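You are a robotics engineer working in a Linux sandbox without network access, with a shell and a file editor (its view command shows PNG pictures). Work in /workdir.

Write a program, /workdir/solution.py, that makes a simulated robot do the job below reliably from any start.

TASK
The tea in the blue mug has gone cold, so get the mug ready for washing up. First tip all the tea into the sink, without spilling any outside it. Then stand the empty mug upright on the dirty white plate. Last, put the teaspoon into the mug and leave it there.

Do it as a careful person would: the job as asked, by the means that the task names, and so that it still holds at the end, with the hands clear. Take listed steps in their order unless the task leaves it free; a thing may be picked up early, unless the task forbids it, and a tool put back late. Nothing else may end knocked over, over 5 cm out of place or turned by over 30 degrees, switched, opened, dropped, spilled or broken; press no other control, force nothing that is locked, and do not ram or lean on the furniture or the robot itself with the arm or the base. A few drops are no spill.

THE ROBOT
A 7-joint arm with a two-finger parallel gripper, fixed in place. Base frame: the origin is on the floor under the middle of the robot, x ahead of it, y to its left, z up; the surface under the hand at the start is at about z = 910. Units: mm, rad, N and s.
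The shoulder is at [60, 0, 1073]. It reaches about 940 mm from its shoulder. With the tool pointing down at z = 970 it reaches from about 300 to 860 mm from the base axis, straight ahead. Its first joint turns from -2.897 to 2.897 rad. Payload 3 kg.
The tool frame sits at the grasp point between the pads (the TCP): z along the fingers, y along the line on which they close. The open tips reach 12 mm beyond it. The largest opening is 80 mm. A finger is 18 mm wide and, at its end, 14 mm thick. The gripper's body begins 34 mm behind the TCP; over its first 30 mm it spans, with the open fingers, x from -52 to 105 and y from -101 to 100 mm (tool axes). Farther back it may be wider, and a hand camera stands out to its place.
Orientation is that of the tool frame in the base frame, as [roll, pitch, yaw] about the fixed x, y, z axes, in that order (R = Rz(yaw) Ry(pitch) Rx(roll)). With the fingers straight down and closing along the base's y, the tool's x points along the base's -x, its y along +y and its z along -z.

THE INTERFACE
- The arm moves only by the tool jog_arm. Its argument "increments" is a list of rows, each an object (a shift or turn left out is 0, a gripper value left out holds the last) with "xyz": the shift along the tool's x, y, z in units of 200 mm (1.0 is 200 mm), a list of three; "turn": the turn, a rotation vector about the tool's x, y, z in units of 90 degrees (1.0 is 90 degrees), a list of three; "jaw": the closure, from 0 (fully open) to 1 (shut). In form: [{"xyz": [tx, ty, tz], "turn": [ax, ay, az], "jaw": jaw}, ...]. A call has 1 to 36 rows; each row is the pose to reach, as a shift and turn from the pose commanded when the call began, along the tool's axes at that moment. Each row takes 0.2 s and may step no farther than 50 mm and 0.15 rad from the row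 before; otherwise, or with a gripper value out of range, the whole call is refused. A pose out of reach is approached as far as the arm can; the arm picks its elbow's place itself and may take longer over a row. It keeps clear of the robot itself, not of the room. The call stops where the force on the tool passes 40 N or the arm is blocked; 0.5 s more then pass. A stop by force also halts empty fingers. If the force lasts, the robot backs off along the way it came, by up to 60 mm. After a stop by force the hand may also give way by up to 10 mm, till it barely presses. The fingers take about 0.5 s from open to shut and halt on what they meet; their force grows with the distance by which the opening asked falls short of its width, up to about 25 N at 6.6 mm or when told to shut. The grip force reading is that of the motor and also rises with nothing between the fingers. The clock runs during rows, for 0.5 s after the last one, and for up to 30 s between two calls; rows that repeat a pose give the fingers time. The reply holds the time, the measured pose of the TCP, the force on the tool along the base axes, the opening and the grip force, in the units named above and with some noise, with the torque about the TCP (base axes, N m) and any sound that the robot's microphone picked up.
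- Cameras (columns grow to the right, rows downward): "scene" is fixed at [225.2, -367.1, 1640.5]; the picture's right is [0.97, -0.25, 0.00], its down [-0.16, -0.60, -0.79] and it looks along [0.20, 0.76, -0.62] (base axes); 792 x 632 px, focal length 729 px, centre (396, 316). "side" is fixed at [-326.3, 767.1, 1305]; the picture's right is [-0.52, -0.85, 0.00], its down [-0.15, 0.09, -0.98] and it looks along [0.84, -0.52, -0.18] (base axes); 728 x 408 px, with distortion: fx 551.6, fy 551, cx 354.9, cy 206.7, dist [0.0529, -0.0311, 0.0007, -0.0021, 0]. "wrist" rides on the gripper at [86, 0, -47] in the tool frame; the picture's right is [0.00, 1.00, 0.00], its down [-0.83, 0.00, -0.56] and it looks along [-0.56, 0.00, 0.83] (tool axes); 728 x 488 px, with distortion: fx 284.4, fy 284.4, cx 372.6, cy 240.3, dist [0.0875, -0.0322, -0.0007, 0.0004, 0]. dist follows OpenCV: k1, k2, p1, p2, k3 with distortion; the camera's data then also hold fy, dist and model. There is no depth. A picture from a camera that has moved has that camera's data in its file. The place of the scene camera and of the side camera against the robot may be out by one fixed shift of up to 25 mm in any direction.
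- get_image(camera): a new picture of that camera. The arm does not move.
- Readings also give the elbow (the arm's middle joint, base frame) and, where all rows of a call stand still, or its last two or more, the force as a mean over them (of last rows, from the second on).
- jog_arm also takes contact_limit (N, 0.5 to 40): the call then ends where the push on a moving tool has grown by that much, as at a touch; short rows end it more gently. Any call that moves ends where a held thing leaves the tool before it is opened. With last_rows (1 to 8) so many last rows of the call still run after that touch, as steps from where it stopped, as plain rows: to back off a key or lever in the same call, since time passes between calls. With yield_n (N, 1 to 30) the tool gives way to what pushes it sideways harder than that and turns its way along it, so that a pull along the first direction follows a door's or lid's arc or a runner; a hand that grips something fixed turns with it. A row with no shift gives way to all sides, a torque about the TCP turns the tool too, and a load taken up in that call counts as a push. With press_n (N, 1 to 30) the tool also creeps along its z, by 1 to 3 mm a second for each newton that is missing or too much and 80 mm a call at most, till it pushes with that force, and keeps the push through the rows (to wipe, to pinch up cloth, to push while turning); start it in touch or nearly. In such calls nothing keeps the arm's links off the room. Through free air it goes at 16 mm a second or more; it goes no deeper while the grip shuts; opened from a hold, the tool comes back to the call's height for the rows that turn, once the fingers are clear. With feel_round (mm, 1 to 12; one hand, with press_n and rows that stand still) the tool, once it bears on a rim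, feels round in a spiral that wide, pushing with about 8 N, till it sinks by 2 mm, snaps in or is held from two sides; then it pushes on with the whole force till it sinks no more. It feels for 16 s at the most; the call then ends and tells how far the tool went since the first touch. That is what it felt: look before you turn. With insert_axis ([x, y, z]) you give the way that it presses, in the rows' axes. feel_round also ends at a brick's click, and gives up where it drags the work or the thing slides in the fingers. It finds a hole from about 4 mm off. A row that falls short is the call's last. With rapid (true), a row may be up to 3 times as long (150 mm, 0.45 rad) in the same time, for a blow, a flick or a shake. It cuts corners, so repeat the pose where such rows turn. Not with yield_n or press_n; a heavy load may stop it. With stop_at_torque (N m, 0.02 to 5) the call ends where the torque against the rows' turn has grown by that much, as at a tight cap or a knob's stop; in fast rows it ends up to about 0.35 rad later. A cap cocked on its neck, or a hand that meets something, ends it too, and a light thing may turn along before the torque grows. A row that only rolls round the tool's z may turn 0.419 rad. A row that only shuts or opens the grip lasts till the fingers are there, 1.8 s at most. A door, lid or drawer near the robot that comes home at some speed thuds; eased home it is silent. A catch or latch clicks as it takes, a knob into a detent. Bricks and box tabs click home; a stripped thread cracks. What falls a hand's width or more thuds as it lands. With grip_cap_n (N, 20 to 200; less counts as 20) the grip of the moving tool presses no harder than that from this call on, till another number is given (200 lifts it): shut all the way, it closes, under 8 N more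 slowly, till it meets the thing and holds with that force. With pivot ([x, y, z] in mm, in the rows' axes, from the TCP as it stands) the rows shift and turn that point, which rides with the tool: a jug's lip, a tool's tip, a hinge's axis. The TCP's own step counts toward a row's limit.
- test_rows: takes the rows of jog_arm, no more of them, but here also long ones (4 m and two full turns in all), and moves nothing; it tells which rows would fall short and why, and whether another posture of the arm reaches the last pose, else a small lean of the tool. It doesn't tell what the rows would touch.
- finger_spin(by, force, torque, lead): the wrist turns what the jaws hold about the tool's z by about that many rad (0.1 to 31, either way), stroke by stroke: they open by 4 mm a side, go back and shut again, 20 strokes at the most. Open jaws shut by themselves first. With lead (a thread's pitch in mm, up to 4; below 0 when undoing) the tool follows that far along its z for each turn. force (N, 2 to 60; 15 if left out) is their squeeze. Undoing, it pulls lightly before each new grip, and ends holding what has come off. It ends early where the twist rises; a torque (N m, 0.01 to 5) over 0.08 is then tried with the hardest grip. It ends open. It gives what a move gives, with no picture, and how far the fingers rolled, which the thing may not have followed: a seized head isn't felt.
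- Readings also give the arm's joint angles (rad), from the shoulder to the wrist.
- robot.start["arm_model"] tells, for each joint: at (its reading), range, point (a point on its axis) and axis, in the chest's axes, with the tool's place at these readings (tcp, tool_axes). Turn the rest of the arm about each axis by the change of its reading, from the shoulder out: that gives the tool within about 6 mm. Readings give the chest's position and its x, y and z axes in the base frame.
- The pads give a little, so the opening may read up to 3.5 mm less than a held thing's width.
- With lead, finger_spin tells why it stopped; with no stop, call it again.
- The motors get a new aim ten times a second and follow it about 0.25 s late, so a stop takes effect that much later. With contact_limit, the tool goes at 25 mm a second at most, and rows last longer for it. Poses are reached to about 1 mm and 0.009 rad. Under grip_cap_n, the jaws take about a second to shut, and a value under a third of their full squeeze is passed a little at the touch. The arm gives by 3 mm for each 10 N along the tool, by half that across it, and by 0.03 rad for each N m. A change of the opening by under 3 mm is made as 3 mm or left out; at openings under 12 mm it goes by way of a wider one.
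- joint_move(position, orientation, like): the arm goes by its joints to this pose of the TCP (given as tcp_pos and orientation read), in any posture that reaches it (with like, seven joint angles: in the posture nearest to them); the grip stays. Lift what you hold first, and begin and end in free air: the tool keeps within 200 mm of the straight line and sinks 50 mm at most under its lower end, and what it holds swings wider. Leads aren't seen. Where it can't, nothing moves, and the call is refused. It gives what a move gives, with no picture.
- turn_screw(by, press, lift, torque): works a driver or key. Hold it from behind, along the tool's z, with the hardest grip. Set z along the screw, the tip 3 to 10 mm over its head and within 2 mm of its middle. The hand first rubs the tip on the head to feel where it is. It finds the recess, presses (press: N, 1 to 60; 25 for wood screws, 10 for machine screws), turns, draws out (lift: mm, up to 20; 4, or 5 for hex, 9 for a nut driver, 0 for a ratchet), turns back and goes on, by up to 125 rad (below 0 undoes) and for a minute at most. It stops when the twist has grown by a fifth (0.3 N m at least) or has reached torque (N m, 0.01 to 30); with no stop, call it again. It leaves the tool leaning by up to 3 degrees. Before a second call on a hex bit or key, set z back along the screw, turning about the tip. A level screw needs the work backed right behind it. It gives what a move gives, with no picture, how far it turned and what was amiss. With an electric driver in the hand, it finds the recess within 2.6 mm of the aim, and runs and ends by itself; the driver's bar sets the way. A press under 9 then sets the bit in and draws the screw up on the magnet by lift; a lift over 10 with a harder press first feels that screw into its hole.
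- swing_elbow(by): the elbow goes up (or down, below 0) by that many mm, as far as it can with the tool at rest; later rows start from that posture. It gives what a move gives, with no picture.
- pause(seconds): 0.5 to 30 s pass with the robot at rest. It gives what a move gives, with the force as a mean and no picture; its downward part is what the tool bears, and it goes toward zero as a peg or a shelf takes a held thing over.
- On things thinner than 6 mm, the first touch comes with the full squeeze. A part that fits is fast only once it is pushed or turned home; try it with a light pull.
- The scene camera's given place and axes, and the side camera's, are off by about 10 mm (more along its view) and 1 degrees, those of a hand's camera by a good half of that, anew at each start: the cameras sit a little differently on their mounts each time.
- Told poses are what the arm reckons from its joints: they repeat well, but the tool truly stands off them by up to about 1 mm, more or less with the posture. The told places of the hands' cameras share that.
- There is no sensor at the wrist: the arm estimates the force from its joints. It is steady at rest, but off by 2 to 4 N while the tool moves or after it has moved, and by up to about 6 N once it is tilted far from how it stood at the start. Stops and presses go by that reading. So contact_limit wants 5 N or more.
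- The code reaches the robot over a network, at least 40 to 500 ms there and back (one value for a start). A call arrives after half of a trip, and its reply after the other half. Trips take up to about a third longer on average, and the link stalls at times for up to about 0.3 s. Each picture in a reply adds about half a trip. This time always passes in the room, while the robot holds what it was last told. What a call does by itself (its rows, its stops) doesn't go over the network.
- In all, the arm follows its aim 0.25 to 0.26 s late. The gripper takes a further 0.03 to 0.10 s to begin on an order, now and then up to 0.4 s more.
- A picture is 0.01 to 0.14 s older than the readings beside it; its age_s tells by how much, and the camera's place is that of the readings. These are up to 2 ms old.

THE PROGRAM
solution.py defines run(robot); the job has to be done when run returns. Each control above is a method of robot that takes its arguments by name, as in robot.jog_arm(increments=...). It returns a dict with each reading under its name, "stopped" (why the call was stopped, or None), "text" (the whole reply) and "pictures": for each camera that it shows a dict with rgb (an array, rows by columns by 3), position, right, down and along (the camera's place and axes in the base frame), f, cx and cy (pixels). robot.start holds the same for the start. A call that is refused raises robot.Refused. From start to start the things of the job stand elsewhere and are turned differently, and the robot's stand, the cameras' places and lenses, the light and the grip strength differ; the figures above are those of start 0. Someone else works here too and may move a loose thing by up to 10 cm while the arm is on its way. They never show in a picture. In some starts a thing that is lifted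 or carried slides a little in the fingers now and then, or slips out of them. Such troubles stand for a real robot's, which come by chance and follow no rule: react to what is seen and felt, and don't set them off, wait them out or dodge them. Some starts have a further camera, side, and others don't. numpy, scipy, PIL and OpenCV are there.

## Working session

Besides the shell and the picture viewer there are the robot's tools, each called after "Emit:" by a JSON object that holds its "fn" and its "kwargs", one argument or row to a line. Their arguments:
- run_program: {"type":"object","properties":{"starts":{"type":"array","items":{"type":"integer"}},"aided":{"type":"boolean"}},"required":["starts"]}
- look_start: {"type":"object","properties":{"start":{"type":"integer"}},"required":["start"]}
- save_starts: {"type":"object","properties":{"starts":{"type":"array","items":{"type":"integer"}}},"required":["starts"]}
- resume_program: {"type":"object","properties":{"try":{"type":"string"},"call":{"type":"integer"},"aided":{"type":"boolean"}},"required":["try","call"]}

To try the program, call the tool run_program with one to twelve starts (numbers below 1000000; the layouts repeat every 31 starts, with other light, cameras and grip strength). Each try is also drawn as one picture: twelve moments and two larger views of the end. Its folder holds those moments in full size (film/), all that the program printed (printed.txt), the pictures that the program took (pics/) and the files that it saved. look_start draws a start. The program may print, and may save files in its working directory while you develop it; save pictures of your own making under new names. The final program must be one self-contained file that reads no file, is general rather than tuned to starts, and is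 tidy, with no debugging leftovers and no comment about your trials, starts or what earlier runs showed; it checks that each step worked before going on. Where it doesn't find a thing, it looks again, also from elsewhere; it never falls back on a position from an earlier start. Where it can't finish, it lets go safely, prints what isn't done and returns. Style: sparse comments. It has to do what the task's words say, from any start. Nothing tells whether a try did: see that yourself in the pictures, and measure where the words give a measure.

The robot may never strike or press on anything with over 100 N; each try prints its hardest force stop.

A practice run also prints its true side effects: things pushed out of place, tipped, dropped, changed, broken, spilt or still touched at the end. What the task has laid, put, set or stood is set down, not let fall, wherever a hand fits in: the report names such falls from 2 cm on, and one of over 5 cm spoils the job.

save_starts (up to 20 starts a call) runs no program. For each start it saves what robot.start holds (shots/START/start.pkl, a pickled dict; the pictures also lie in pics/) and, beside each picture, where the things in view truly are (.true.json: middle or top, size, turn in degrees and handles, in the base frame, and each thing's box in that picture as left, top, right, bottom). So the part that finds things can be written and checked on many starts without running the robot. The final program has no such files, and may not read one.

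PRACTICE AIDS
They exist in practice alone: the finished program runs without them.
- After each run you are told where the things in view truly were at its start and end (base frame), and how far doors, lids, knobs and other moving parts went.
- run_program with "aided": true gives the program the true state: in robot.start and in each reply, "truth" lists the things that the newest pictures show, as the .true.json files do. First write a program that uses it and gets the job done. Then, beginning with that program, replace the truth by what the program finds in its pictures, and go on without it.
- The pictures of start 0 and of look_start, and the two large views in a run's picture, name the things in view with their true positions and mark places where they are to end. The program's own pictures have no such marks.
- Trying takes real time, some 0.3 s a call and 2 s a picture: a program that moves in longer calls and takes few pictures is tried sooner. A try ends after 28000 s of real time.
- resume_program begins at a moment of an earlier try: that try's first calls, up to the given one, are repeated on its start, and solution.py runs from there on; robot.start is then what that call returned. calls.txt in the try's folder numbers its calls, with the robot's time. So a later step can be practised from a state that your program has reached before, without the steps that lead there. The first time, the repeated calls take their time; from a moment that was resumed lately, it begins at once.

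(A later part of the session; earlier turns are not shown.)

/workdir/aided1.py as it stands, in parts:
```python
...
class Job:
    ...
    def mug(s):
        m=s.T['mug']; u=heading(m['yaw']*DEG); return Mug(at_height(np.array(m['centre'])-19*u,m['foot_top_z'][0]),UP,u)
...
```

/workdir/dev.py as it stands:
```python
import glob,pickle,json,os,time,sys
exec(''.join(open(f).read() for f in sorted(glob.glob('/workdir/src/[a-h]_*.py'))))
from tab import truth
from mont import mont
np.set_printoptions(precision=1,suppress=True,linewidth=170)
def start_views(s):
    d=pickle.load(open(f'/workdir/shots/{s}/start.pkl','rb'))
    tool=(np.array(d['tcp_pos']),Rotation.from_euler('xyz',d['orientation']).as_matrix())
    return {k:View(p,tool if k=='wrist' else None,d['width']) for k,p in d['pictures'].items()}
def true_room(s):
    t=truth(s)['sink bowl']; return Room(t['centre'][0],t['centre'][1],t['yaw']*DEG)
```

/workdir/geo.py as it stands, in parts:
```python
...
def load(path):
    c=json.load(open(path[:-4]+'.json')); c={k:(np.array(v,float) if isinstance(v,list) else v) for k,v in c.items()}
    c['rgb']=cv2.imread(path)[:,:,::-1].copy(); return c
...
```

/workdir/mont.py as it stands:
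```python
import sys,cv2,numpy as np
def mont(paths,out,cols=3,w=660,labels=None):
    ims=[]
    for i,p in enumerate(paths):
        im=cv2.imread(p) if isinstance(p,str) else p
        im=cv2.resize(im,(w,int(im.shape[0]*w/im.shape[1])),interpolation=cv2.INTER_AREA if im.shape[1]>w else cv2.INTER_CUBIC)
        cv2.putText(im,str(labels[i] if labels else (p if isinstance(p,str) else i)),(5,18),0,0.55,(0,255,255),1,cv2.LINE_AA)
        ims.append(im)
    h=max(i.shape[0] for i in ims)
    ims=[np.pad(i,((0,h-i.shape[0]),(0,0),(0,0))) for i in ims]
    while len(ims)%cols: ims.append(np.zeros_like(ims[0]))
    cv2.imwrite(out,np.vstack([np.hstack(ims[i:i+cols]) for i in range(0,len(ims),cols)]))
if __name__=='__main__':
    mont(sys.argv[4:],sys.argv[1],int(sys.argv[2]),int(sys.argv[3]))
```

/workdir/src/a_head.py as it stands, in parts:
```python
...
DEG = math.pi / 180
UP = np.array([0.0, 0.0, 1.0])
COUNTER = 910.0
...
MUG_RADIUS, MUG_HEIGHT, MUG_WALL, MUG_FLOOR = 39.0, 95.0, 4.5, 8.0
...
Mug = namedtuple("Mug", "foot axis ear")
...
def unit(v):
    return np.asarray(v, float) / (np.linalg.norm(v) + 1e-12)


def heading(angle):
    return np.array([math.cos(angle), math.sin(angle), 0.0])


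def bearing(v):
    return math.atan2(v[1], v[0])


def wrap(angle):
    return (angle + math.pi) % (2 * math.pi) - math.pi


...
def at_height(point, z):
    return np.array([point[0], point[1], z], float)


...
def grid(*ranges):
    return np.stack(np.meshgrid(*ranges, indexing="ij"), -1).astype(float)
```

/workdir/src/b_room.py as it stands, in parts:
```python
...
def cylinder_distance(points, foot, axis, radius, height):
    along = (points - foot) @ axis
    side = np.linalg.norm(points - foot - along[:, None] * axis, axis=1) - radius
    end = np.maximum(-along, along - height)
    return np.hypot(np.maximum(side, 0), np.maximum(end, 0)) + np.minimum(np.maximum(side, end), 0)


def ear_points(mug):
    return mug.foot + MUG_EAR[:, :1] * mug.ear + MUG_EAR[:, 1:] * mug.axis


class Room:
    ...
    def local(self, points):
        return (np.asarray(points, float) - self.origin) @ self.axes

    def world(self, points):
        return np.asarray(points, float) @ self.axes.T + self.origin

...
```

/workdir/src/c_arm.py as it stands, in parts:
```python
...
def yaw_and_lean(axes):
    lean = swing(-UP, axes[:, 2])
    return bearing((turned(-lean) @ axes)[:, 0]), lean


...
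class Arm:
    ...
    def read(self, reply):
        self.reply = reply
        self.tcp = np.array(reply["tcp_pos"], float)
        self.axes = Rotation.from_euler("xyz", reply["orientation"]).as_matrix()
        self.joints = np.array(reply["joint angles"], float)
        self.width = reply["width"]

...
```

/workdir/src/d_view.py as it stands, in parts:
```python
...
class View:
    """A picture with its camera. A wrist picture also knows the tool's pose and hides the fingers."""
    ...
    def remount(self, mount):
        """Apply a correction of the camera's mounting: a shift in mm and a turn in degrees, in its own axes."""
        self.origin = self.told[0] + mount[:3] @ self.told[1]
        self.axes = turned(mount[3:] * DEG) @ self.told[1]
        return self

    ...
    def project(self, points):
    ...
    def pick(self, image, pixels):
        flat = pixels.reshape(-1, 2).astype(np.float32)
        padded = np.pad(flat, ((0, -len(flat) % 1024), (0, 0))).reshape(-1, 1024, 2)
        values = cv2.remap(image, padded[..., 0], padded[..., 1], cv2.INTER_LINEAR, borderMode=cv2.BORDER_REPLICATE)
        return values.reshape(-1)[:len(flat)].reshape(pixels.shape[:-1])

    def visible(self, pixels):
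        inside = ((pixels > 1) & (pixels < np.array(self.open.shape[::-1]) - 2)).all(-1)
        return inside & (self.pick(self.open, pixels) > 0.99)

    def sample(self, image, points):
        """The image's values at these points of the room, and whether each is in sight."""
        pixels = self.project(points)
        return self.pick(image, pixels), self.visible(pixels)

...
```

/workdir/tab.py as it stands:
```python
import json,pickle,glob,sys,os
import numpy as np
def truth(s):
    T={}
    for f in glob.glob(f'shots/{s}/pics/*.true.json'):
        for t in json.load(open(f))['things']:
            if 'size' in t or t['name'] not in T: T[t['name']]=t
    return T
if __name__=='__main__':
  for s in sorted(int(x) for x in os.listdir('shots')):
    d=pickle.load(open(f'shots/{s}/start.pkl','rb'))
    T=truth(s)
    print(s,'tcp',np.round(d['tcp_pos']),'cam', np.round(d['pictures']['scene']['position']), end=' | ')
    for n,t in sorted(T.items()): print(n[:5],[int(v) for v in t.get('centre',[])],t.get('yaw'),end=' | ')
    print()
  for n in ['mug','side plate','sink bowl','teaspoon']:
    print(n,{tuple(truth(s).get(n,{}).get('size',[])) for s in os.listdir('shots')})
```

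```bash
cd /workdir && head -20 runs/014_start14/calls.txt | tr '\n' ';'; cat > t_log.py <<'E'
from dev import *
run=sys.argv[1]; s=int(run.split('start')[1]); room=true_room(s%31)
for e in pickle.load(open(f'runs/{run}/log.pkl','rb'))[:int(sys.argv[2])]:
    print(e['tag'],e['clock'],room.local(e['tool'][0]),round((yaw_and_lean(e['tool'][1])[0]-room.yaw)/DEG),e['width'])
E
python3 t_log.py 014_start14 12
```

```text
1 6.7 s jog_arm;2 7.0 s get_image;3 15.2 s jog_arm;4 15.4 s get_image;5 19.1 s jog_arm;6 19.3 s get_image;7 21.9 s jog_arm;8 22.2 s get_image;9 24.1 s jog_arm;10 26.3 s jog_arm;11 28.9 s jog_arm;12 29.1 s get_image;13 30.6 s jog_arm;14 30.8 s get_image;15 34.7 s jog_arm;16 34.9 s get_image;17 36.8 s jog_arm;18 37.0 s get_image;19 38.6 s jog_arm;20 38.9 s get_image;survey 6.7 [ 161.  -220.7  299.4] -65 80.0
survey 15.2 [168.7 -93.9 250.5] 200 80.0
survey 19.1 [ 376.7 -195.2  299.5] -95 80.0
survey 21.9 [ 587.7 -224.6  271.4] -76 80.0
mug_far 28.9 [378.2  10.7 182.4] -55 35.7
mug_hover 30.6 [345.9  -7.5 128. ] -55 35.7
mug_at 34.7 [346.5  -6.4  65.4] -55 35.7
mug_shut 36.8 [346.3  -5.9  66. ] -55 5.9
mug_lift 38.6 [347.   -6.   91.2] -55 5.9
mug_over 41.0 [266.1 -29.8  90.3] -66 5.9
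mug_over 43.2 [186.3 -53.9  91.9] -78 5.9
mug_over 45.6 [106.8 -78.9  90.5] -89 5.9
```

View /workdir/runs/014_start14/film.png

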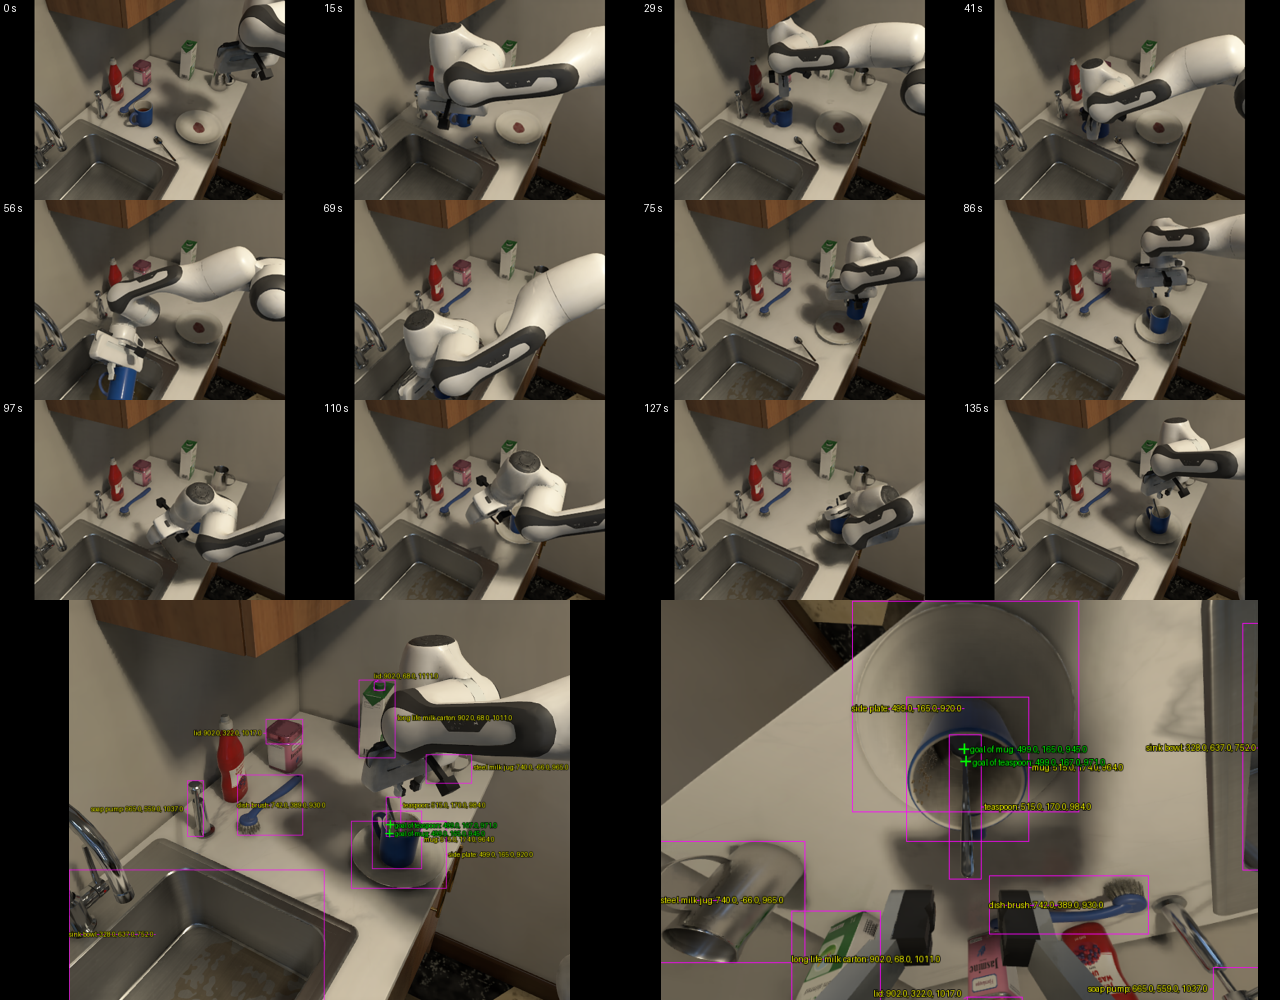

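```bash
cd /workdir && cat >> dev.py <<'E'
def load_run(run):
    """list of dict(tag,view,truth,...)"""
    log=pickle.load(open(f'/workdir/runs/{run}/log.pkl','rb'))
    files=sorted(f for f in glob.glob(f'/workdir/runs/{run}/pics/*.png') if not os.path.basename(f).startswith('000'))
    assert len(files)==len(log),(run,len(files),len(log))
    for e,f in zip(log,files):
        e['file']=f; e['run']=run
    return log
def view_of(e):
    p=json.load(open(e['file'][:-4]+'.json')); p['rgb']=cv2.imread(e['file'])[:,:,::-1]
    return View(p,e['tool'] if e['cam']=='wrist' else None,e['width'])
def room_of(run): return true_room(int(run.split('start')[1])%31)
def thing(e,name):
    room=room_of(e['run'])
    for t in e['truth'] or []:
        if t['name']==name and (name!='mug' or room.local(t['centre'])[0]>-260): return t
def runs(*prefixes): return [os.path.basename(r) for p in prefixes for r in sorted(glob.glob(f'/workdir/runs/{p}_start*')) if os.path.exists(r+'/log.pkl')]
E
python3 - <<'E'
from dev import *
L=load_run('014_start9')
print([e['tag'] for e in L]); print(open(L[0]['file'][:-4]+'.json').read())
sel=[e for e in L if e['tag'] in('mug_far','mug_hover','mug_at','mug_lift','pour70','poured','mug_back','plate_side','plate_over','mug_left','mug_inside')]+[[e for e in L if e['tag']=='mug_over'][-1]]
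mont([e['file'] for e in sel],'v/a.png',3,520,[e['tag'] for e in sel])
E
```

```text
['survey', 'survey', 'survey', 'survey', 'mug_far', 'mug_hover', 'mug_at', 'mug_shut', 'mug_lift', 'mug_over', 'mug_over', 'mug_over', 'mug_over', 'pour70', 'pour105', 'poured', 'mug_back', 'plate_side', 'plate_over', 'plate_down', 'mug_left', 'mug_inside', 'spoon_far', 'spoon_hover', 'spoon_far', 'spoon_hover', 'spoon_at', 'spoon_shut', 'spoon_lift', 'spoon_far', 'spoon_hover', 'spoon_at', 'spoon_shut', 'spoon_lift', 'ins_back', 'ins_top', 'ins_low', 'ins_open', 'ins_away']
{"position": [113.2, 359.1, 1257.0], "right": [-0.9393, 0.343, -0.0003], "down": [0.2839, 0.778, 0.5604], "along": [0.1925, 0.5264, -0.8282], "f": 284.4, "cx": 372.6, "cy": 240.3, "fy": 284.4, "dist": [0.0875, -0.0322, -0.0007, 0.0004, 0], "model": "radial", "age_s": 0.042}
```

View /workdir/v/a.png

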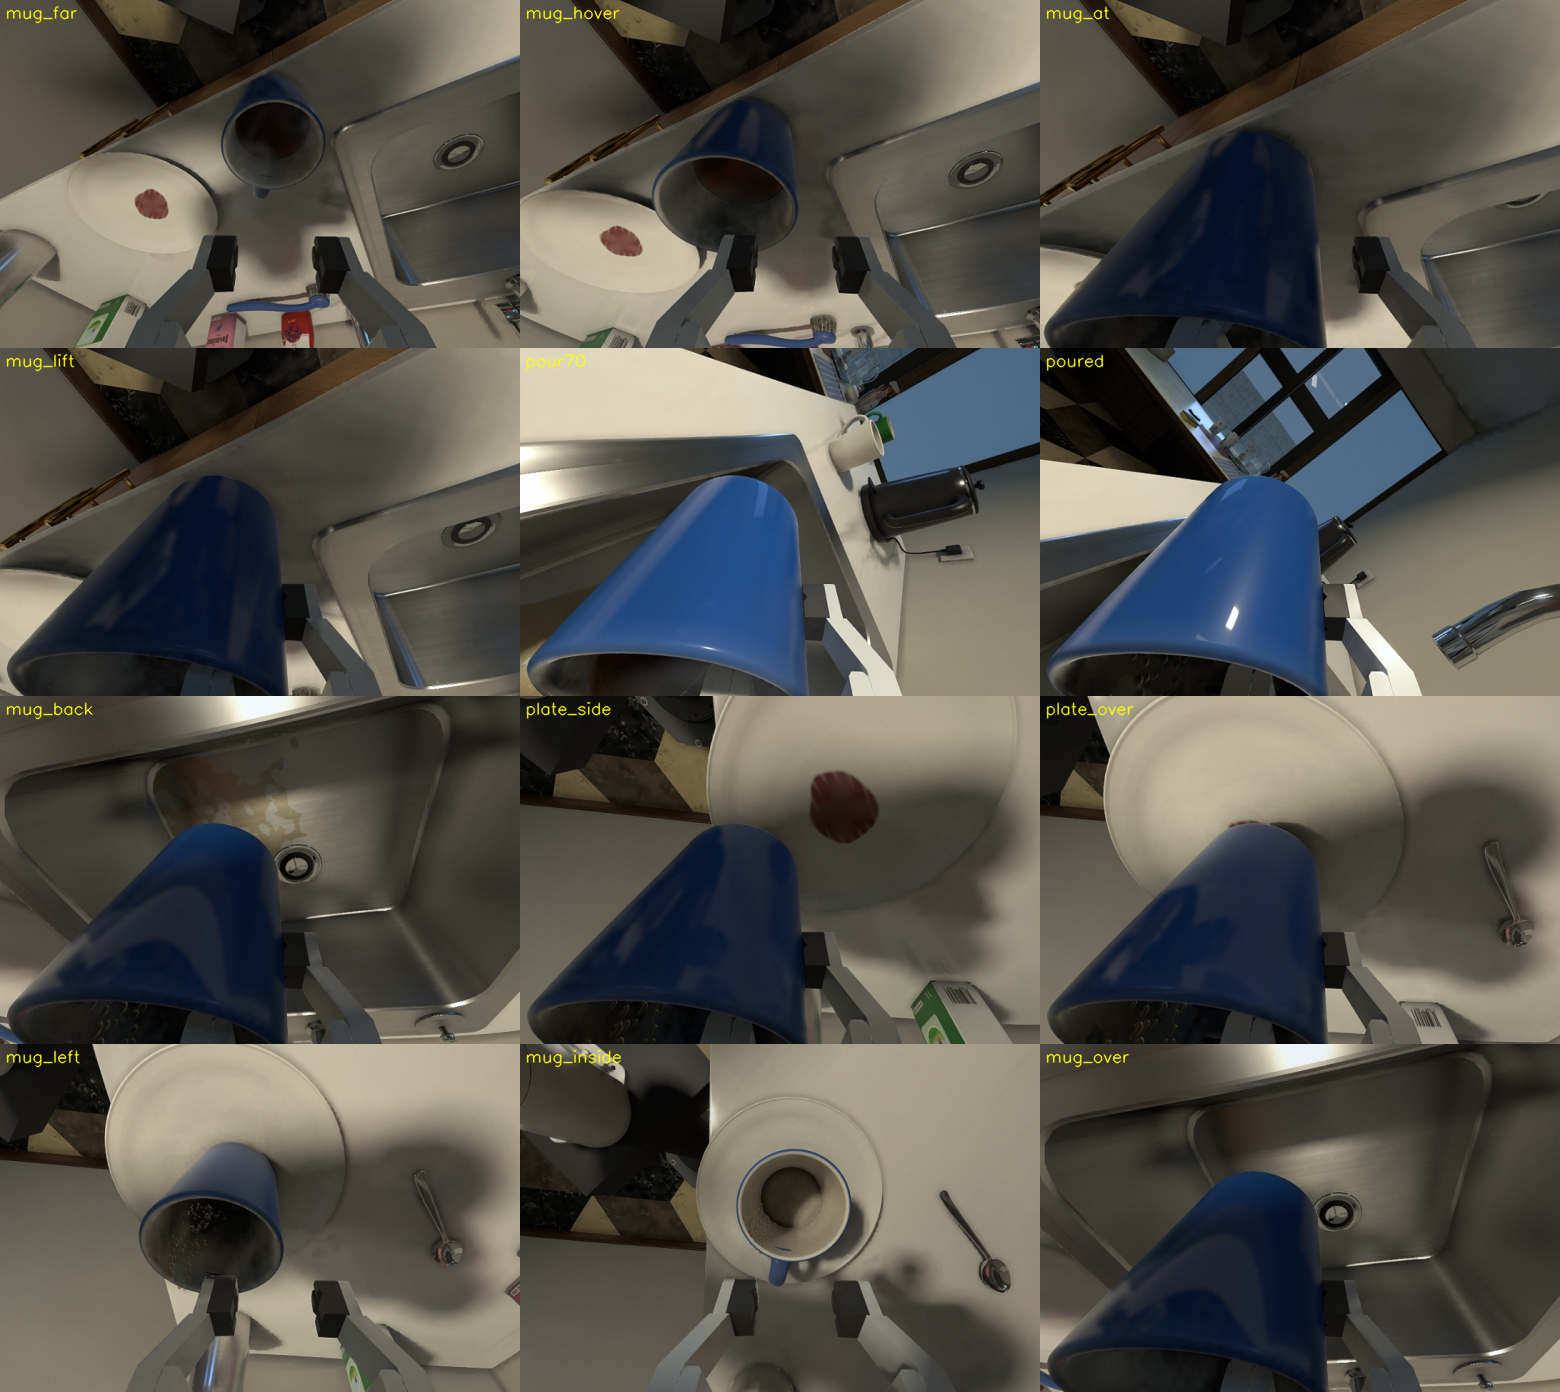

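```bash
cd /workdir && python3 - <<'E'
from dev import *
L=load_run('014_start9'); M=load_run('014_start10')
sel=L[-10:]
sel=[sel[i] for i in (0,1,2,4,5,6,7,9)]+[e for e in M if e['tag'] in('spoon_at','spoon_lift','ins_back','ins_top')]
mont([e['file'] for e in sel],'v/a.png',3,520,[e['tag'] for e in sel])
E
```

```text
(no output)
```

View /workdir/v/a.png

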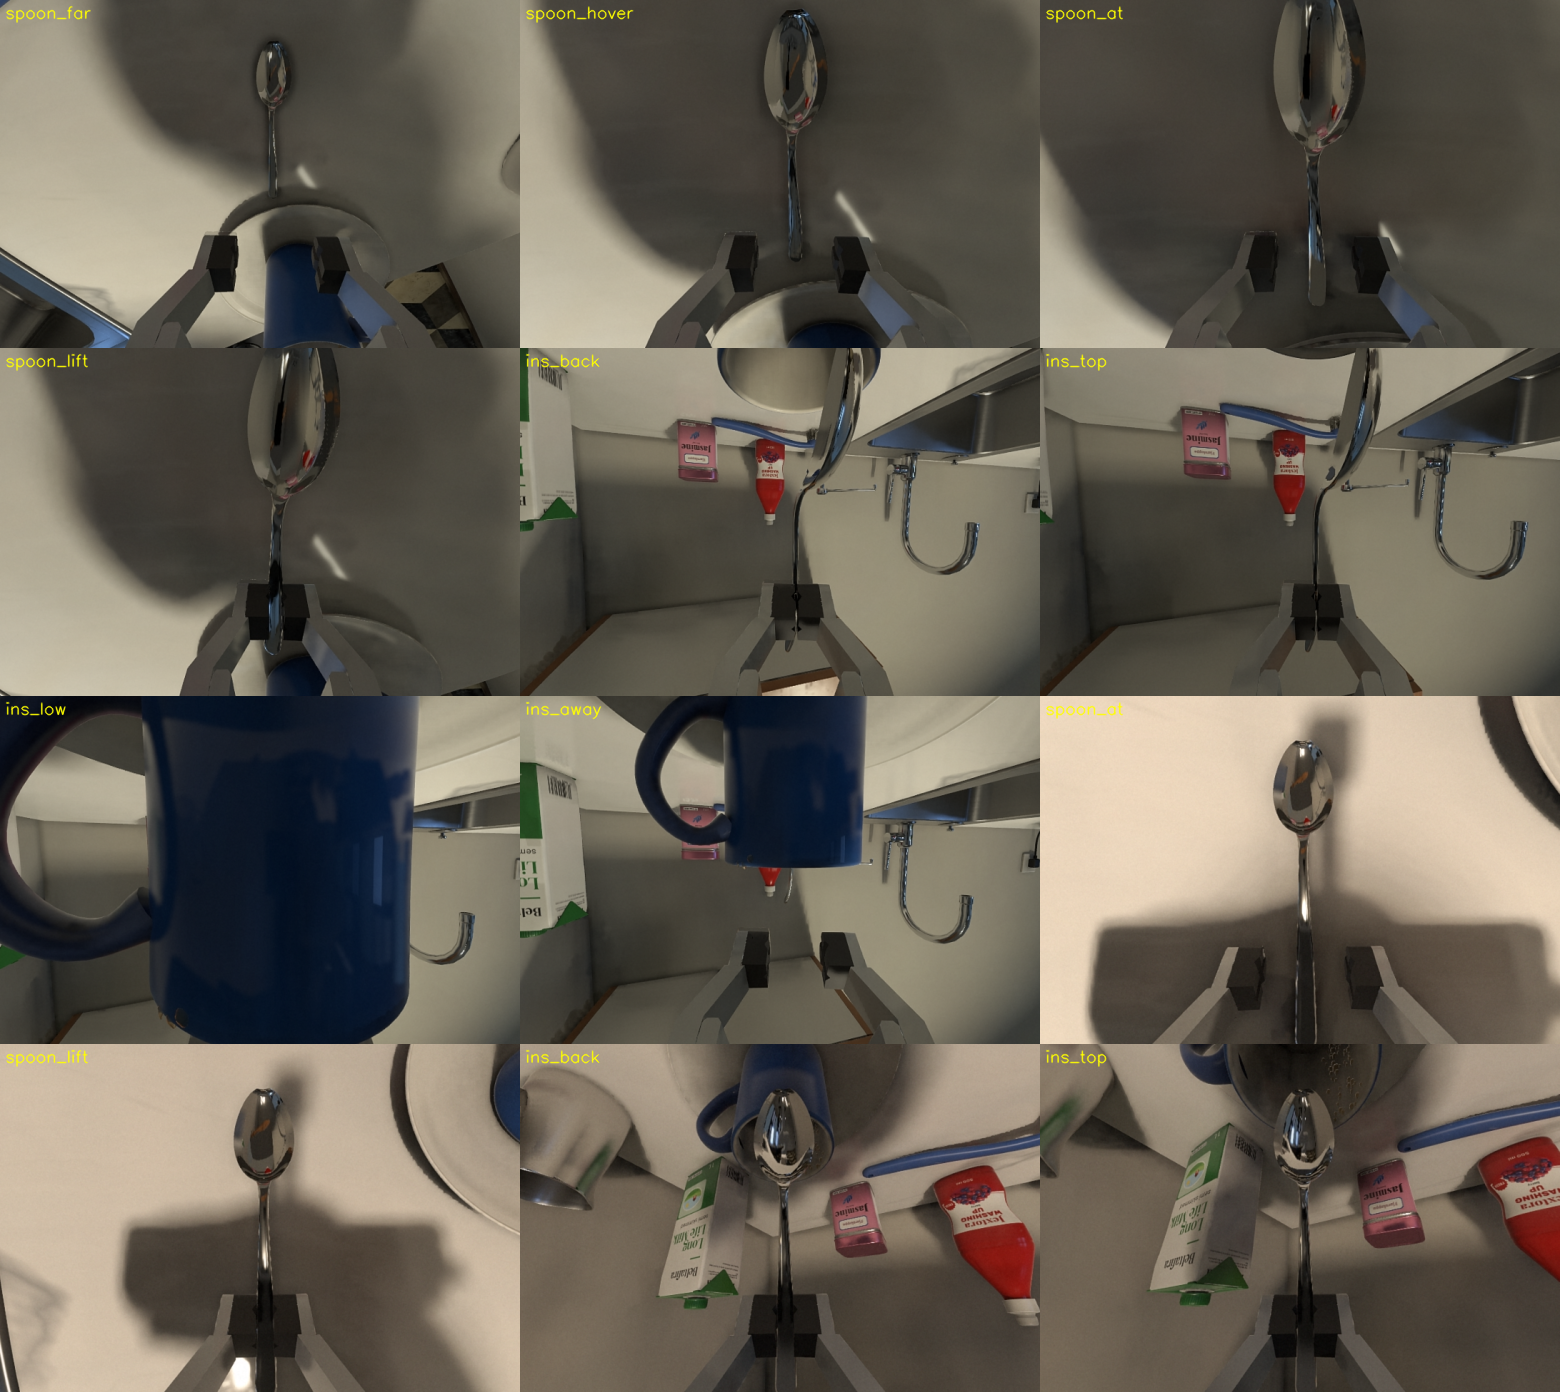

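```bash
cd /workdir && python3 - <<'E'
from dev import *
ims=[]
for run in runs('009','014')[:12:2]:
    L=load_run(run)
    for tag in ('mug_far','mug_hover'):
        e=[x for x in L if x['tag']==tag][0]; v=view_of(e); b=thing(e,'mug')['box']
        c=((b[0]+b[2])//2,(b[1]+b[3])//2); r=130 if tag=='mug_far' else 170
        crop=lambda im: cv2.getRectSubPix(im,(2*r,2*r),c)
        r_,g_,b_=np.moveaxis(v.rgb,2,0)
        ims.append(crop(np.clip(v.rgb[:,:,::-1]*1.6,0,255).astype(np.uint8)))
        ims.append(crop(cv2.cvtColor(np.clip(v.blue*400+60,0,255).astype(np.uint8),cv2.COLOR_GRAY2BGR)))
mont(ims,'v/a.png',8,240)
E
```

```text
Traceback (most recent call last):
  File "<stdin>", line 6, in <module>
KeyError: 'box'
```

View /workdir/v/a.png

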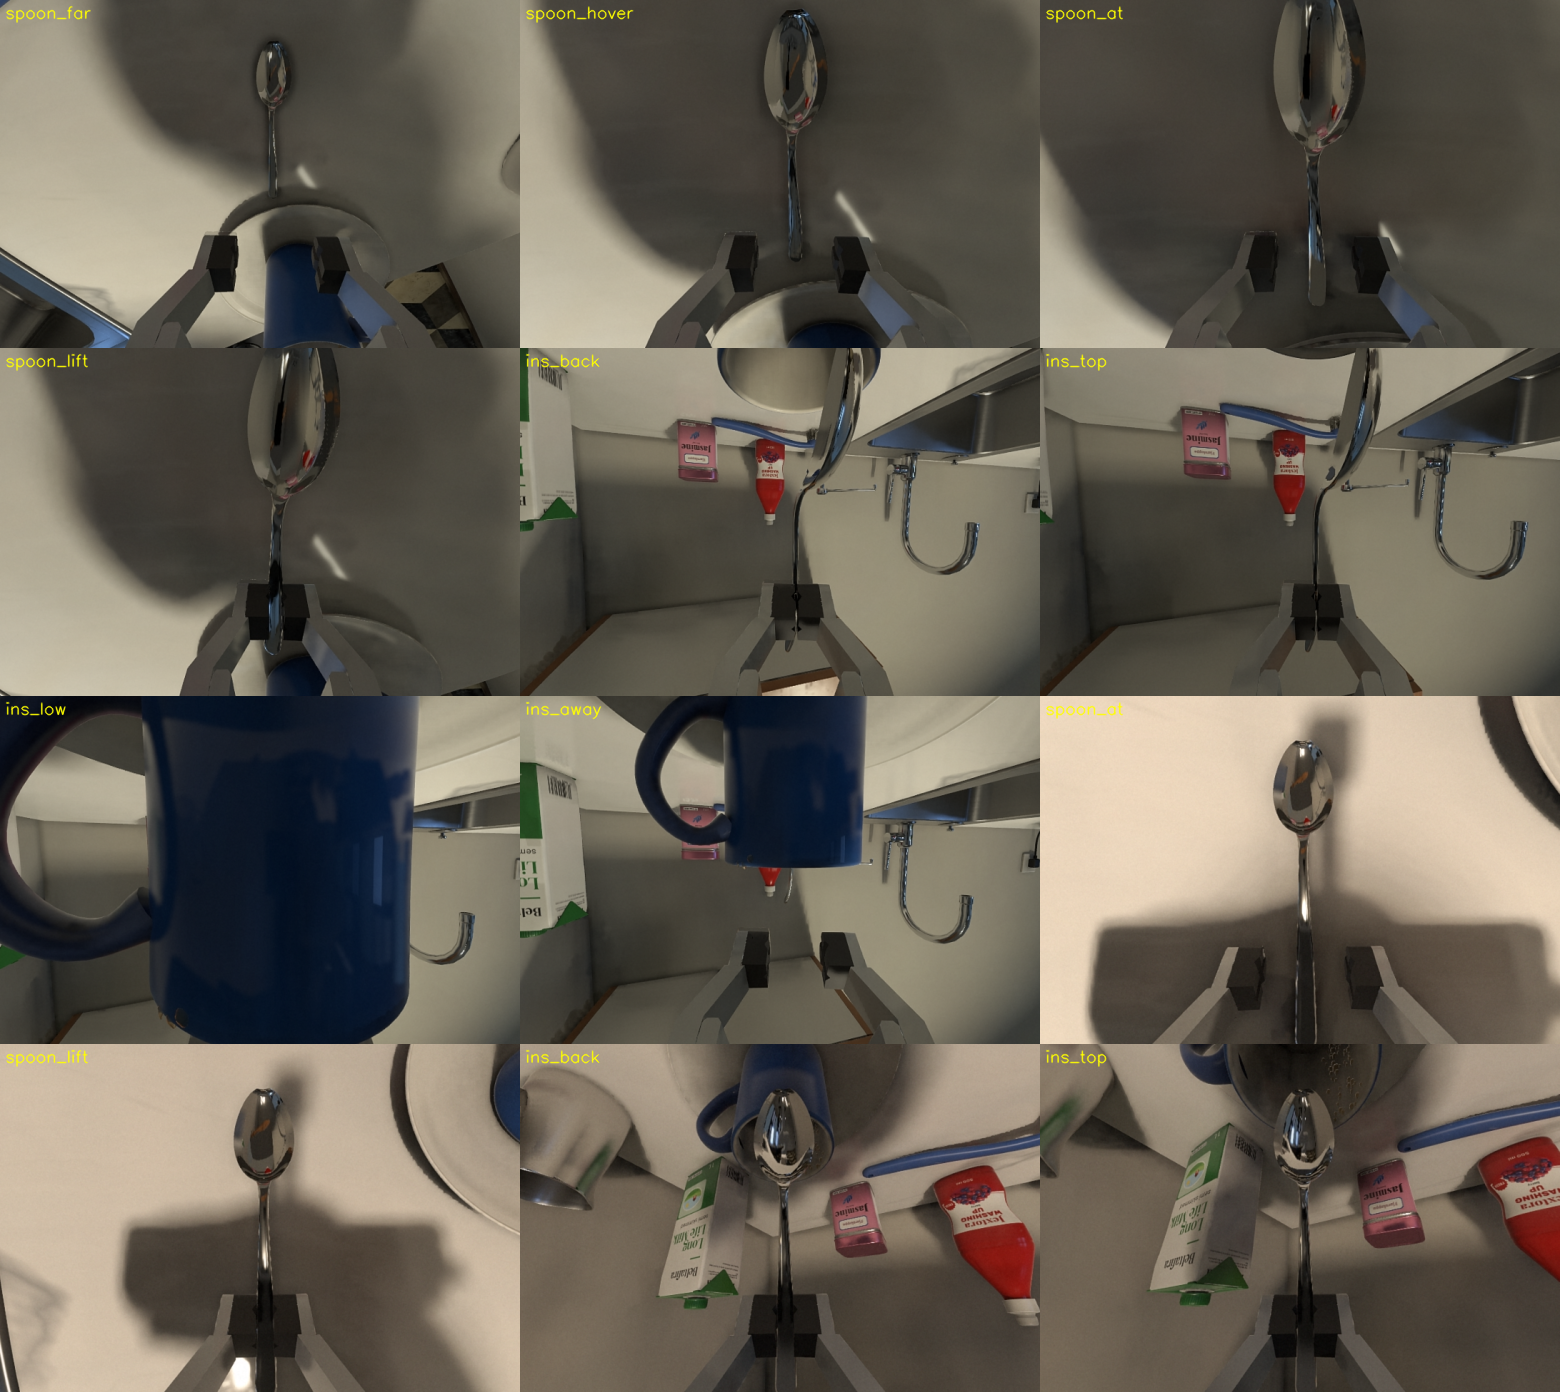

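```bash
cd /workdir && cat >> dev.py <<'E'
def true_mug(e):
    m=thing(e,'mug')
    if not m: return None
    u=heading(m['yaw']*DEG); return Mug(np.array(m['centre'])-19*u-UP*47.4,UP,u)
E
python3 - <<'E'
from dev import *
ims=[]
for run in runs('009','014')[:12:2]:
    L=load_run(run)
    for tag in ('mug_far','mug_hover'):
        e=[x for x in L if x['tag']==tag][0]; v=view_of(e); c=tuple(map(float,v.project(true_mug(e).foot+UP*70)))
        r=130 if tag=='mug_far' else 170
        crop=lambda im: cv2.getRectSubPix(np.ascontiguousarray(im),(2*r,2*r),c)
        ims.append(crop(np.clip(v.rgb[:,:,::-1]*1.6,0,255).astype(np.uint8)))
        ims.append(crop(cv2.cvtColor(np.clip(v.blue*400+60,0,255).astype(np.uint8),cv2.COLOR_GRAY2BGR)))
mont(ims,'v/b.png',8,200)
E
```

```text
(no output)
```

View /workdir/v/b.png

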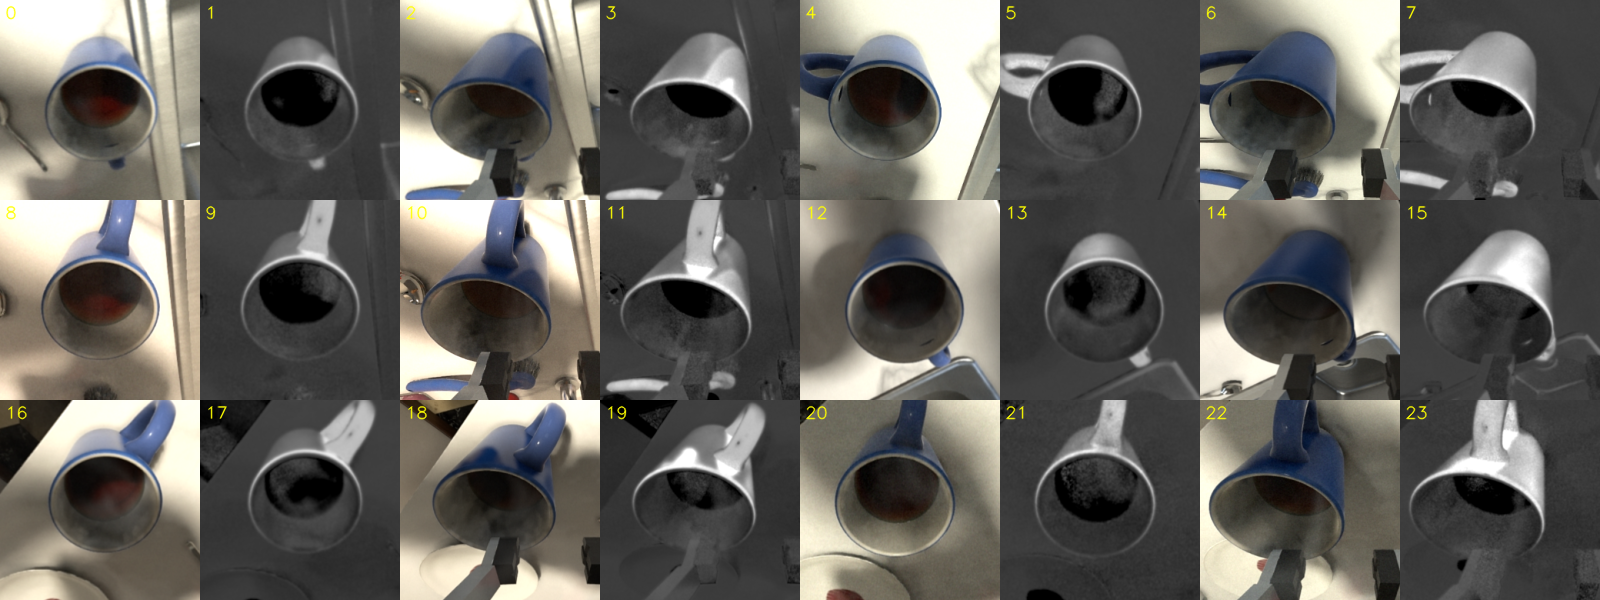

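```bash
cd /workdir && cat > src/f_mug.py <<'E'


# ---------------------------------------------------------------- fitting outlines

def edge_steps(view, points, tangents, reach, blue):
    """Search across each edge of an outline: blue must end toward its right, any other contrast may go either way."""
    pixels = view.project(points)
    along = view.project(points + tangents) - pixels
    normals = along[:, ::-1] * [-1, 1] / (np.linalg.norm(along, axis=1, keepdims=True) + 1e-9)
    lines = pixels[:, None] + np.arange(-reach - 1, reach + 1.1, 0.5)[:, None] * normals[:, None]
    values = view.pick(view.blue if blue else view.light, lines)
    steps = values[:, :-4] - values[:, 4:]
    return lines[:, 2:-2], normals, steps / 0.05 if blue else np.abs(steps) / 0.08, view.visible(lines[:, [0, -1]]).all(1)


def edge_support(views, outline, params, blue, reach=2):
    """Share of the outline in sight that shows as an edge."""
    found = []
    for view in views:
        _, _, steps, seen = edge_steps(view, *outline(params, view)[:2], reach, blue)
        found.append(np.clip(steps.max(1), 0, 1)[seen & outline(params, view)[2]])
    found = np.concatenate(found)
    return found.sum() / max(len(found), 20)


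def fit_outline(views, outline, start, spread, reaches, blue):
    """outline(params, view) gives edge points, their tangents and which of them face the camera."""
    params = start = np.array(start, float)
    for reach in reaches:
        targets = []
        for view in views:
            points, tangents, facing = outline(params, view)
            lines, normals, steps, seen = edge_steps(view, points, tangents, reach, blue)
            rows = np.arange(len(steps))
            best = (steps * (1 - 0.5 * np.linspace(-1, 1, steps.shape[1]) ** 2)).argmax(1)
            targets.append((lines[rows, best], normals, np.clip(steps[rows, best] - 0.2, 0, 1) * (seen & facing)))

        def misfit(p):
            parts = [(p - start) / spread]
            for view, (pixels, normals, weights) in zip(views, targets):
                points = outline(p, view)[0]
                off = ((view.project(points) - pixels) * normals).sum(1)
                parts.append(0.5 * weights * off / (1 + (off / (0.4 * reach)) ** 2) ** 0.4)
            return np.concatenate(parts)

        params = least_squares(misfit, params, x_scale=spread, max_nfev=6, diff_step=None).x
    return params


# ---------------------------------------------------------------- finding the mug

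def mug_outline(mug, eye):
    sight = eye - mug.foot
    height = sight @ mug.axis
    near = unit(sight - height * mug.axis)
    side = np.cross(mug.axis, near)
    distance = max(sight @ near, 1.0)
    limit = math.acos(min(MUG_RADIUS / distance, 1))

    def ring(angles, radius, level, sign):
        out = np.outer(np.cos(angles), near) + np.outer(np.sin(angles), side)
        return mug.foot + radius * out + np.outer(level * np.ones(len(angles)), mug.axis), sign * np.cross(mug.axis, out)

    round_, levels = np.arange(-175, 180, 10) * DEG, np.linspace(12, 88, 12)
    from_above = height - MUG_HEIGHT > 0.4 * distance
    parts = [(*ring(round_, DIM[0], MUG_HEIGHT - DIM[1], -1), from_above | (np.abs(round_) < limit)),
             (*ring(round_, DIM[2], MUG_HEIGHT - DIM[3], 1), from_above & (np.abs(round_) > limit + 0.2)),
             (*ring(np.linspace(-0.85, 0.85, 16) * limit, DIM[4], DIM[5], 1), np.full(16, limit > 0.5))]
    for sign in (-1, 1):
        points = ring(np.full(12, sign * limit), DIM[6], levels, 1)[0]
        parts.append((points, np.tile(sign * mug.axis, (12, 1)), np.full(12, limit > 0.5)))
    return [np.concatenate(part) for part in zip(*parts)]

DIM=[37,0.3,39,1.5,38,2,38.5]

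def search_mug(views, places):
    """The place where an upright blue wall shows best, with no blue round it or in its opening."""
    wall = grid(np.linspace(-55, 55, 5) * DEG, [MUG_RADIUS], [15, 40, 65, 85]).reshape(-1, 3)
    other = np.vstack([grid([-85 * DEG, 85 * DEG], [52], [20, 50, 80]).reshape(-1, 3),
                       grid([-0.6, 0, 0.6], [56], [0]).reshape(-1, 3), grid([0, 2, 4], [15], [MUG_HEIGHT]).reshape(-1, 3)])
    total, weight = np.zeros(len(places)), np.zeros(len(places))
    for view in views:
        sight = view.origin - places
        toward = np.arctan2(sight[:, 1], sight[:, 0])[:, None]
        means = []
        for angle, radius, level in (wall.T, other.T):
            offsets = np.stack([radius * np.cos(toward + angle), radius * np.sin(toward + angle), level + 0 * toward], -1)
            blue, seen = view.sample(view.blue, places[:, None] + offsets)
            means += [(np.clip(blue / 0.2, 0, 1) * seen).sum(1) / np.maximum(seen.sum(1), 1), seen.mean(1)]
        share = means[1] * np.clip(np.hypot(*sight[:, :2].T) / 40 - 1, 0, 1)
        total, weight = total + share * (means[0] - means[2]), weight + share
    scores = total / (weight + 0.25)
    return places[scores.argmax()], scores.max()


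def standing_mug(views, foot, calibrate=False):
    """Fit an upright mug at the level of foot: its foot, its support and a correction of the camera's mount."""
    def outline(params, view):
        if calibrate:
            view.remount(params[2:])
        return mug_outline(Mug(at_height(params, foot[2]), UP, None), view.origin)

    spread = [30, 30] + [5, 5, 7, 0.6, 0.6, 0.6] * calibrate
    params = fit_outline(views, outline, list(foot[:2]) + [0] * 6 * calibrate, spread, (14, 9, 5, 3, 3), True)
    return at_height(params, foot[2]), edge_support(views, outline, params, True), params[2:]


def find_ear(views, foot):
    """The side of the mug where blue shows beyond its body, or failing that, the side that no view shows."""
    angles = np.arange(0, 360, 4) * DEG
    points = np.array([ear_points(Mug(foot, UP, heading(a))) for a in angles])
    total = np.zeros(len(angles))
    for view in views:
        blue, seen = view.sample(view.blue, points)
        sight = points - view.origin
        beyond = view.origin + sight[:, :, None] * np.linspace(0.4, 2.0, 60)[:, None]
        body = cylinder_distance(beyond.reshape(-1, 3), foot, UP, MUG_RADIUS, MUG_HEIGHT).reshape(beyond.shape[:3]).min(2) < 3
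        total += ((np.clip(blue / 0.2, 0, 1) - 0.35) * (seen & ~body)).sum(1)
    return heading(angles[ndimage.gaussian_filter1d(total, 1.5, mode="wrap").argmax()])
E
cat > t_mug.py <<'E'
from dev import *
for run in runs('009','014'):
    L=load_run(run); room=room_of(run)
    S=[e for e in L if e['tag']=='survey']; V=[view_of(e) for e in S]; t0=time.time()
    places=room.world(grid(np.arange(230,880,7),np.arange(-300,290,7),[0]).reshape(-1,3))
    foot,sc=search_mug(V,places); t1=time.time()
    far=[e for e in L if e['tag']=='mug_far'][0]; hov=[e for e in L if e['tag']=='mug_hover'][0]; tm=true_mug(far); tf=at_height(tm.foot,COUNTER)
    f1,s1,_=standing_mug(V,foot)
    Vf,Vh=view_of(far),view_of(hov)
    fh,sh,_=standing_mug([Vh],f1)
    f2,s2,m2=standing_mug(V,f1,True); 
    fh2,sh2,_=standing_mug([Vh.remount(m2)],f2)
    f3,s3,m3=standing_mug(V+[Vf,Vh],f2,True); t2=time.time()
    ear=find_ear(V,f3); ear2=find_ear([Vf],f3)
    print(run,'%.2f'%sc,(foot-tf)[:2],'fit',(f1-tf)[:2],'%.2f'%s1,'hov',(fh-tf)[:2],'%.2f'%sh,'| cal',(f2-tf)[:2],'%.2f'%s2,'hov',(fh2-tf)[:2],'%.2f'%sh2,'| all',(f3-tf)[:2],'%.2f'%s3,m3,'ear',round(wrap(bearing(ear)-bearing(tm.ear))/DEG),round(wrap(bearing(ear2)-bearing(tm.ear))/DEG),'t %.1f %.1f'%(t1-t0,t2-t1))
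E
python3 t_mug.py
```

```text
009_start2 0.75 [ 2.  -0.3] fit [2.2 4.2] 0.71 hov [1.8 2.3] 0.73 | cal [0.2 1.3] 0.75 hov [-1.1  1.4] 0.83 | all [-0.1  1. ] 0.76 [-1.7  0.2  1.1 -1.  -0.4 -1. ] ear 3 -1 t 0.2 1.2
009_start4 0.78 [1.  7.6] fit [-2.5 10. ] 0.61 hov [-0.7  8.7] 0.51 | cal [1.4 0.3] 0.78 hov [0.7 1.1] 0.80 | all [1.1 0.3] 0.80 [-8.6 -3.1 12.1 -0.4 -0.2 -0.4] ear 3 -1 t 0.1 1.1
009_start5 0.71 [10.5 -6.5] fit [12.6 -5.9] 0.64 hov [ 9.2 -6.4] 0.70 | cal [ 1.6 -0.2] 0.81 hov [2.1 0.4] 0.73 | all [1.4 0.1] 0.80 [ 6.9  1.4  2.2 -0.9 -0.9 -0.4] ear -4 0 t 0.1 1.2
009_start6 0.62 [-8.8 -3.5] fit [-1.8 -8.8] 0.47 hov [-9.2 -4.8] 0.63 | cal [-1.5  1.5] 0.85 hov [2.7 1.6] 0.79 | all [-0.5 -1.9] 0.82 [ 5.1 -5.5 10.3 -1.   0.1  0.2] ear 0 0 t 0.1 1.1
014_start10 0.74 [3.  2.6] fit [-0.2  1.7] 0.71 hov [ 1.5 -1.3] 0.50 | cal [-1.1  0.4] 0.77 hov [0.4 0.1] 0.70 | all [-1.4  0.3] 0.75 [-0.1 -1.2  7.2 -0.3  0.  -0.7] ear 3 -1 t 0.1 1.1
014_start11 0.66 [-3.   5.1] fit [-6.6  1.1] 0.61 hov [-1.3  2. ] 0.52 | cal [0.  1.2] 0.83 hov [-0.1  1.1] 0.78 | all [ 0.2 -0.1] 0.81 [-7.4  2.2 11.4 -0.9 -0.1 -0.6] ear 0 0 t 0.1 1.1
014_start12 0.64 [-5.9  5.8] fit [-3.7  1.9] 0.60 hov [-0.9  1.7] 0.62 | cal [-1.4  1.4] 0.80 hov [-1.5 -0.2] 0.79 | all [-1.1  2. ] 0.79 [-2.2  1.3 10.7 -1.1  0.2 -0.2] ear 0 0 t 0.1 1.1
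014_start14 0.77 [ 0.6 -0. ] fit [5.7 2.4] 0.71 hov [ 2.7 -1.6] 0.58 | cal [3.  0.4] 0.76 hov [3.9 1.4] 0.72 | all [2.2 1. ] 0.77 [-0.8 -0.2 10.5 -0.2  0.3 -0. ] ear 7 -85 t 0.1 1.1
014_start15 0.85 [-5.3 -0.2] fit [-3.1  1.1] 0.71 hov [-5.5  4.6] 0.68 | cal [-2.   1.7] 0.83 hov [-4.9  3.2] 0.63 | all [-0.6  3. ] 0.78 [-0.7  4.8  2.3 -0.4  0.3 -0.4] ear -1 -1 t 0.1 1.1
014_start7 0.71 [ 0.6 -2.6] fit [ 0.8 -2.2] 0.80 hov [-0.9 -1.3] 0.79 | cal [0.7 0.1] 0.82 hov [1.9 0.3] 0.82 | all [ 1.  -0.4] 0.83 [ 1.   2.1  2.8 -0.4  0.  -0.2] ear -2 -2 t 0.1 1.1
014_start8 0.72 [-5.3 -7.5] fit [-3.1 -2.8] 0.71 hov [-2.2 -3.6] 0.58 | cal [-2.5  2. ] 0.86 hov [-1.3  1.3] 0.74 | all [-2.3  1.6] 0.83 [ 5.2 -0.   9.6 -0.2  0.2  0.1] ear -3 1 t 0.1 1.1
014_start9 0.62 [-0.4  1.9] fit [-2.4  3.7] 0.67 hov [-2.7  4.9] 0.85 | cal [1.5 2.5] 0.86 hov [1.3 0.8] 0.85 | all [2.7 2.6] 0.87 [-4.   5.1  1.8 -0.3  0.1  0.4] ear 2 -2 t 0.1 1.1
```

```bash
cd /workdir && cat > t_dim.py <<'E'
from dev import *
import dev
out=[]
for run in runs('009','014'):
    L=load_run(run)
    S=[e for e in L if e['tag'] in('survey','mug_far','mug_hover','mug_at','mug_left','mug_inside','ins_away','final')]
    V=[view_of(e) for e in S]; feet={}
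    for e,v in zip(S,V):
        early=e['tag'] in('survey','mug_far','mug_hover','mug_at')
        src=[x for x in L if x['tag']==('mug_far' if early else 'mug_left')][0]
        feet[id(v)]=at_height(true_mug(src).foot,COUNTER if early else 916.3),early
    D0=list(DIM)
    def outline(p,v):
        v.remount(p[:6]); dev.DIM[:]=p[6:13]; f,early=feet[id(v)]
        return mug_outline(Mug(f+np.r_[p[13:15] if early else p[15:17],0],UP,None),v.origin)
    p=fit_outline(V,outline,[0]*6+D0+[0]*4,[5,5,7,.6,.6,.6]+[1.5]*7+[1]*4,(14,9,5,3,3,2),True)
    print(run,p[:6],p[6:13],p[13:],'%.2f'%edge_support(V,outline,p,True)); out.append(p); DIM[:]=D0
print(np.mean(out,0),np.std(out,0))
E
python3 t_dim.py
```

```text
009_start2 [-1.2 -1.8 -0.9 -0.4 -0.4 -0.9] [37.9 -0.  40.   1.5 37.3  3.7 38.5] [-0.4  0.6  0.5 -0.3] 0.79
009_start4 [-7.6 -4.8 12.   0.1 -0.1 -0.3] [37.6  1.  39.3  0.9 37.1  2.9 38.4] [0.7 0.8 0.  0. ] 0.83
009_start5 [ 8.1 -0.7  1.  -0.4 -0.7 -0.2] [37.9  0.2 39.5  1.1 37.4  3.  38.6] [ 0.6 -0.1  0.7 -1. ] 0.82
009_start6 [ 4.6 -9.2  8.9 -0.4 -0.1  0. ] [38.1  1.2 39.5  1.3 37.7  2.9 38.6] [ 0.3 -0.4  0.9 -1.3] 0.87
014_start10 [ 1.1 -0.9  6.2 -0.1  0.2 -0.7] [37.9  0.  39.6  0.8 37.3  3.2 38.5] [-0.6  1.   1.1 -0. ] 0.78
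014_start11 [-7.4  0.5  8.7 -0.4 -0.  -0.5] [38.2  0.5 39.8  0.7 37.5  2.7 38.7] [-0.2 -0.6  0.1 -1.9] 0.83
014_start12 [-1.5 -2.5  7.7 -0.3  0.5  0. ] [38.4  0.7 40.1  1.2 37.6  2.9 38.8] [-0.3  0.4  0.7  0.4] 0.83
014_start14 [ 0.1 -1.   8.8 -0.2  0.4 -0.1] [38.2  0.6 39.8  0.6 37.8  3.2 38.6] [ 1.3 -0.3  1.1 -0.4] 0.81
014_start15 [-1.8  3.8 -0.1 -0.1  0.2 -0.3] [38.1  0.3 40.   1.  37.6  2.9 38.7] [-0.4  1.5  1.1 -0.4] 0.79
014_start7 [ 2.1 -0.5  1.1  0.2  0.2 -0.2] [38.1  0.9 39.8  1.  37.6  3.3 38.4] [ 0.3  0.  -0.2  0. ] 0.86
014_start8 [ 4.8 -0.2  7.5  0.   0.4  0.3] [38.2  0.4 39.9  0.9 37.4  2.9 38.9] [-1.4  0.2 -1.  -0.8] 0.85
014_start9 [-4.2  1.1 -0.8  0.4  0.1  0.4] [38.2  0.7 39.9  1.  37.6  2.2 38.6] [1.2 1.  0.7 0.6] 0.88
[-0.2 -1.4  5.  -0.1  0.1 -0.2 38.1  0.5 39.8  1.  37.5  3.  38.6  0.1  0.4  0.5 -0.4] [4.6 3.1 4.4 0.3 0.3 0.4 0.2 0.4 0.2 0.3 0.2 0.3 0.2 0.7 0.6 0.6 0.7]
```

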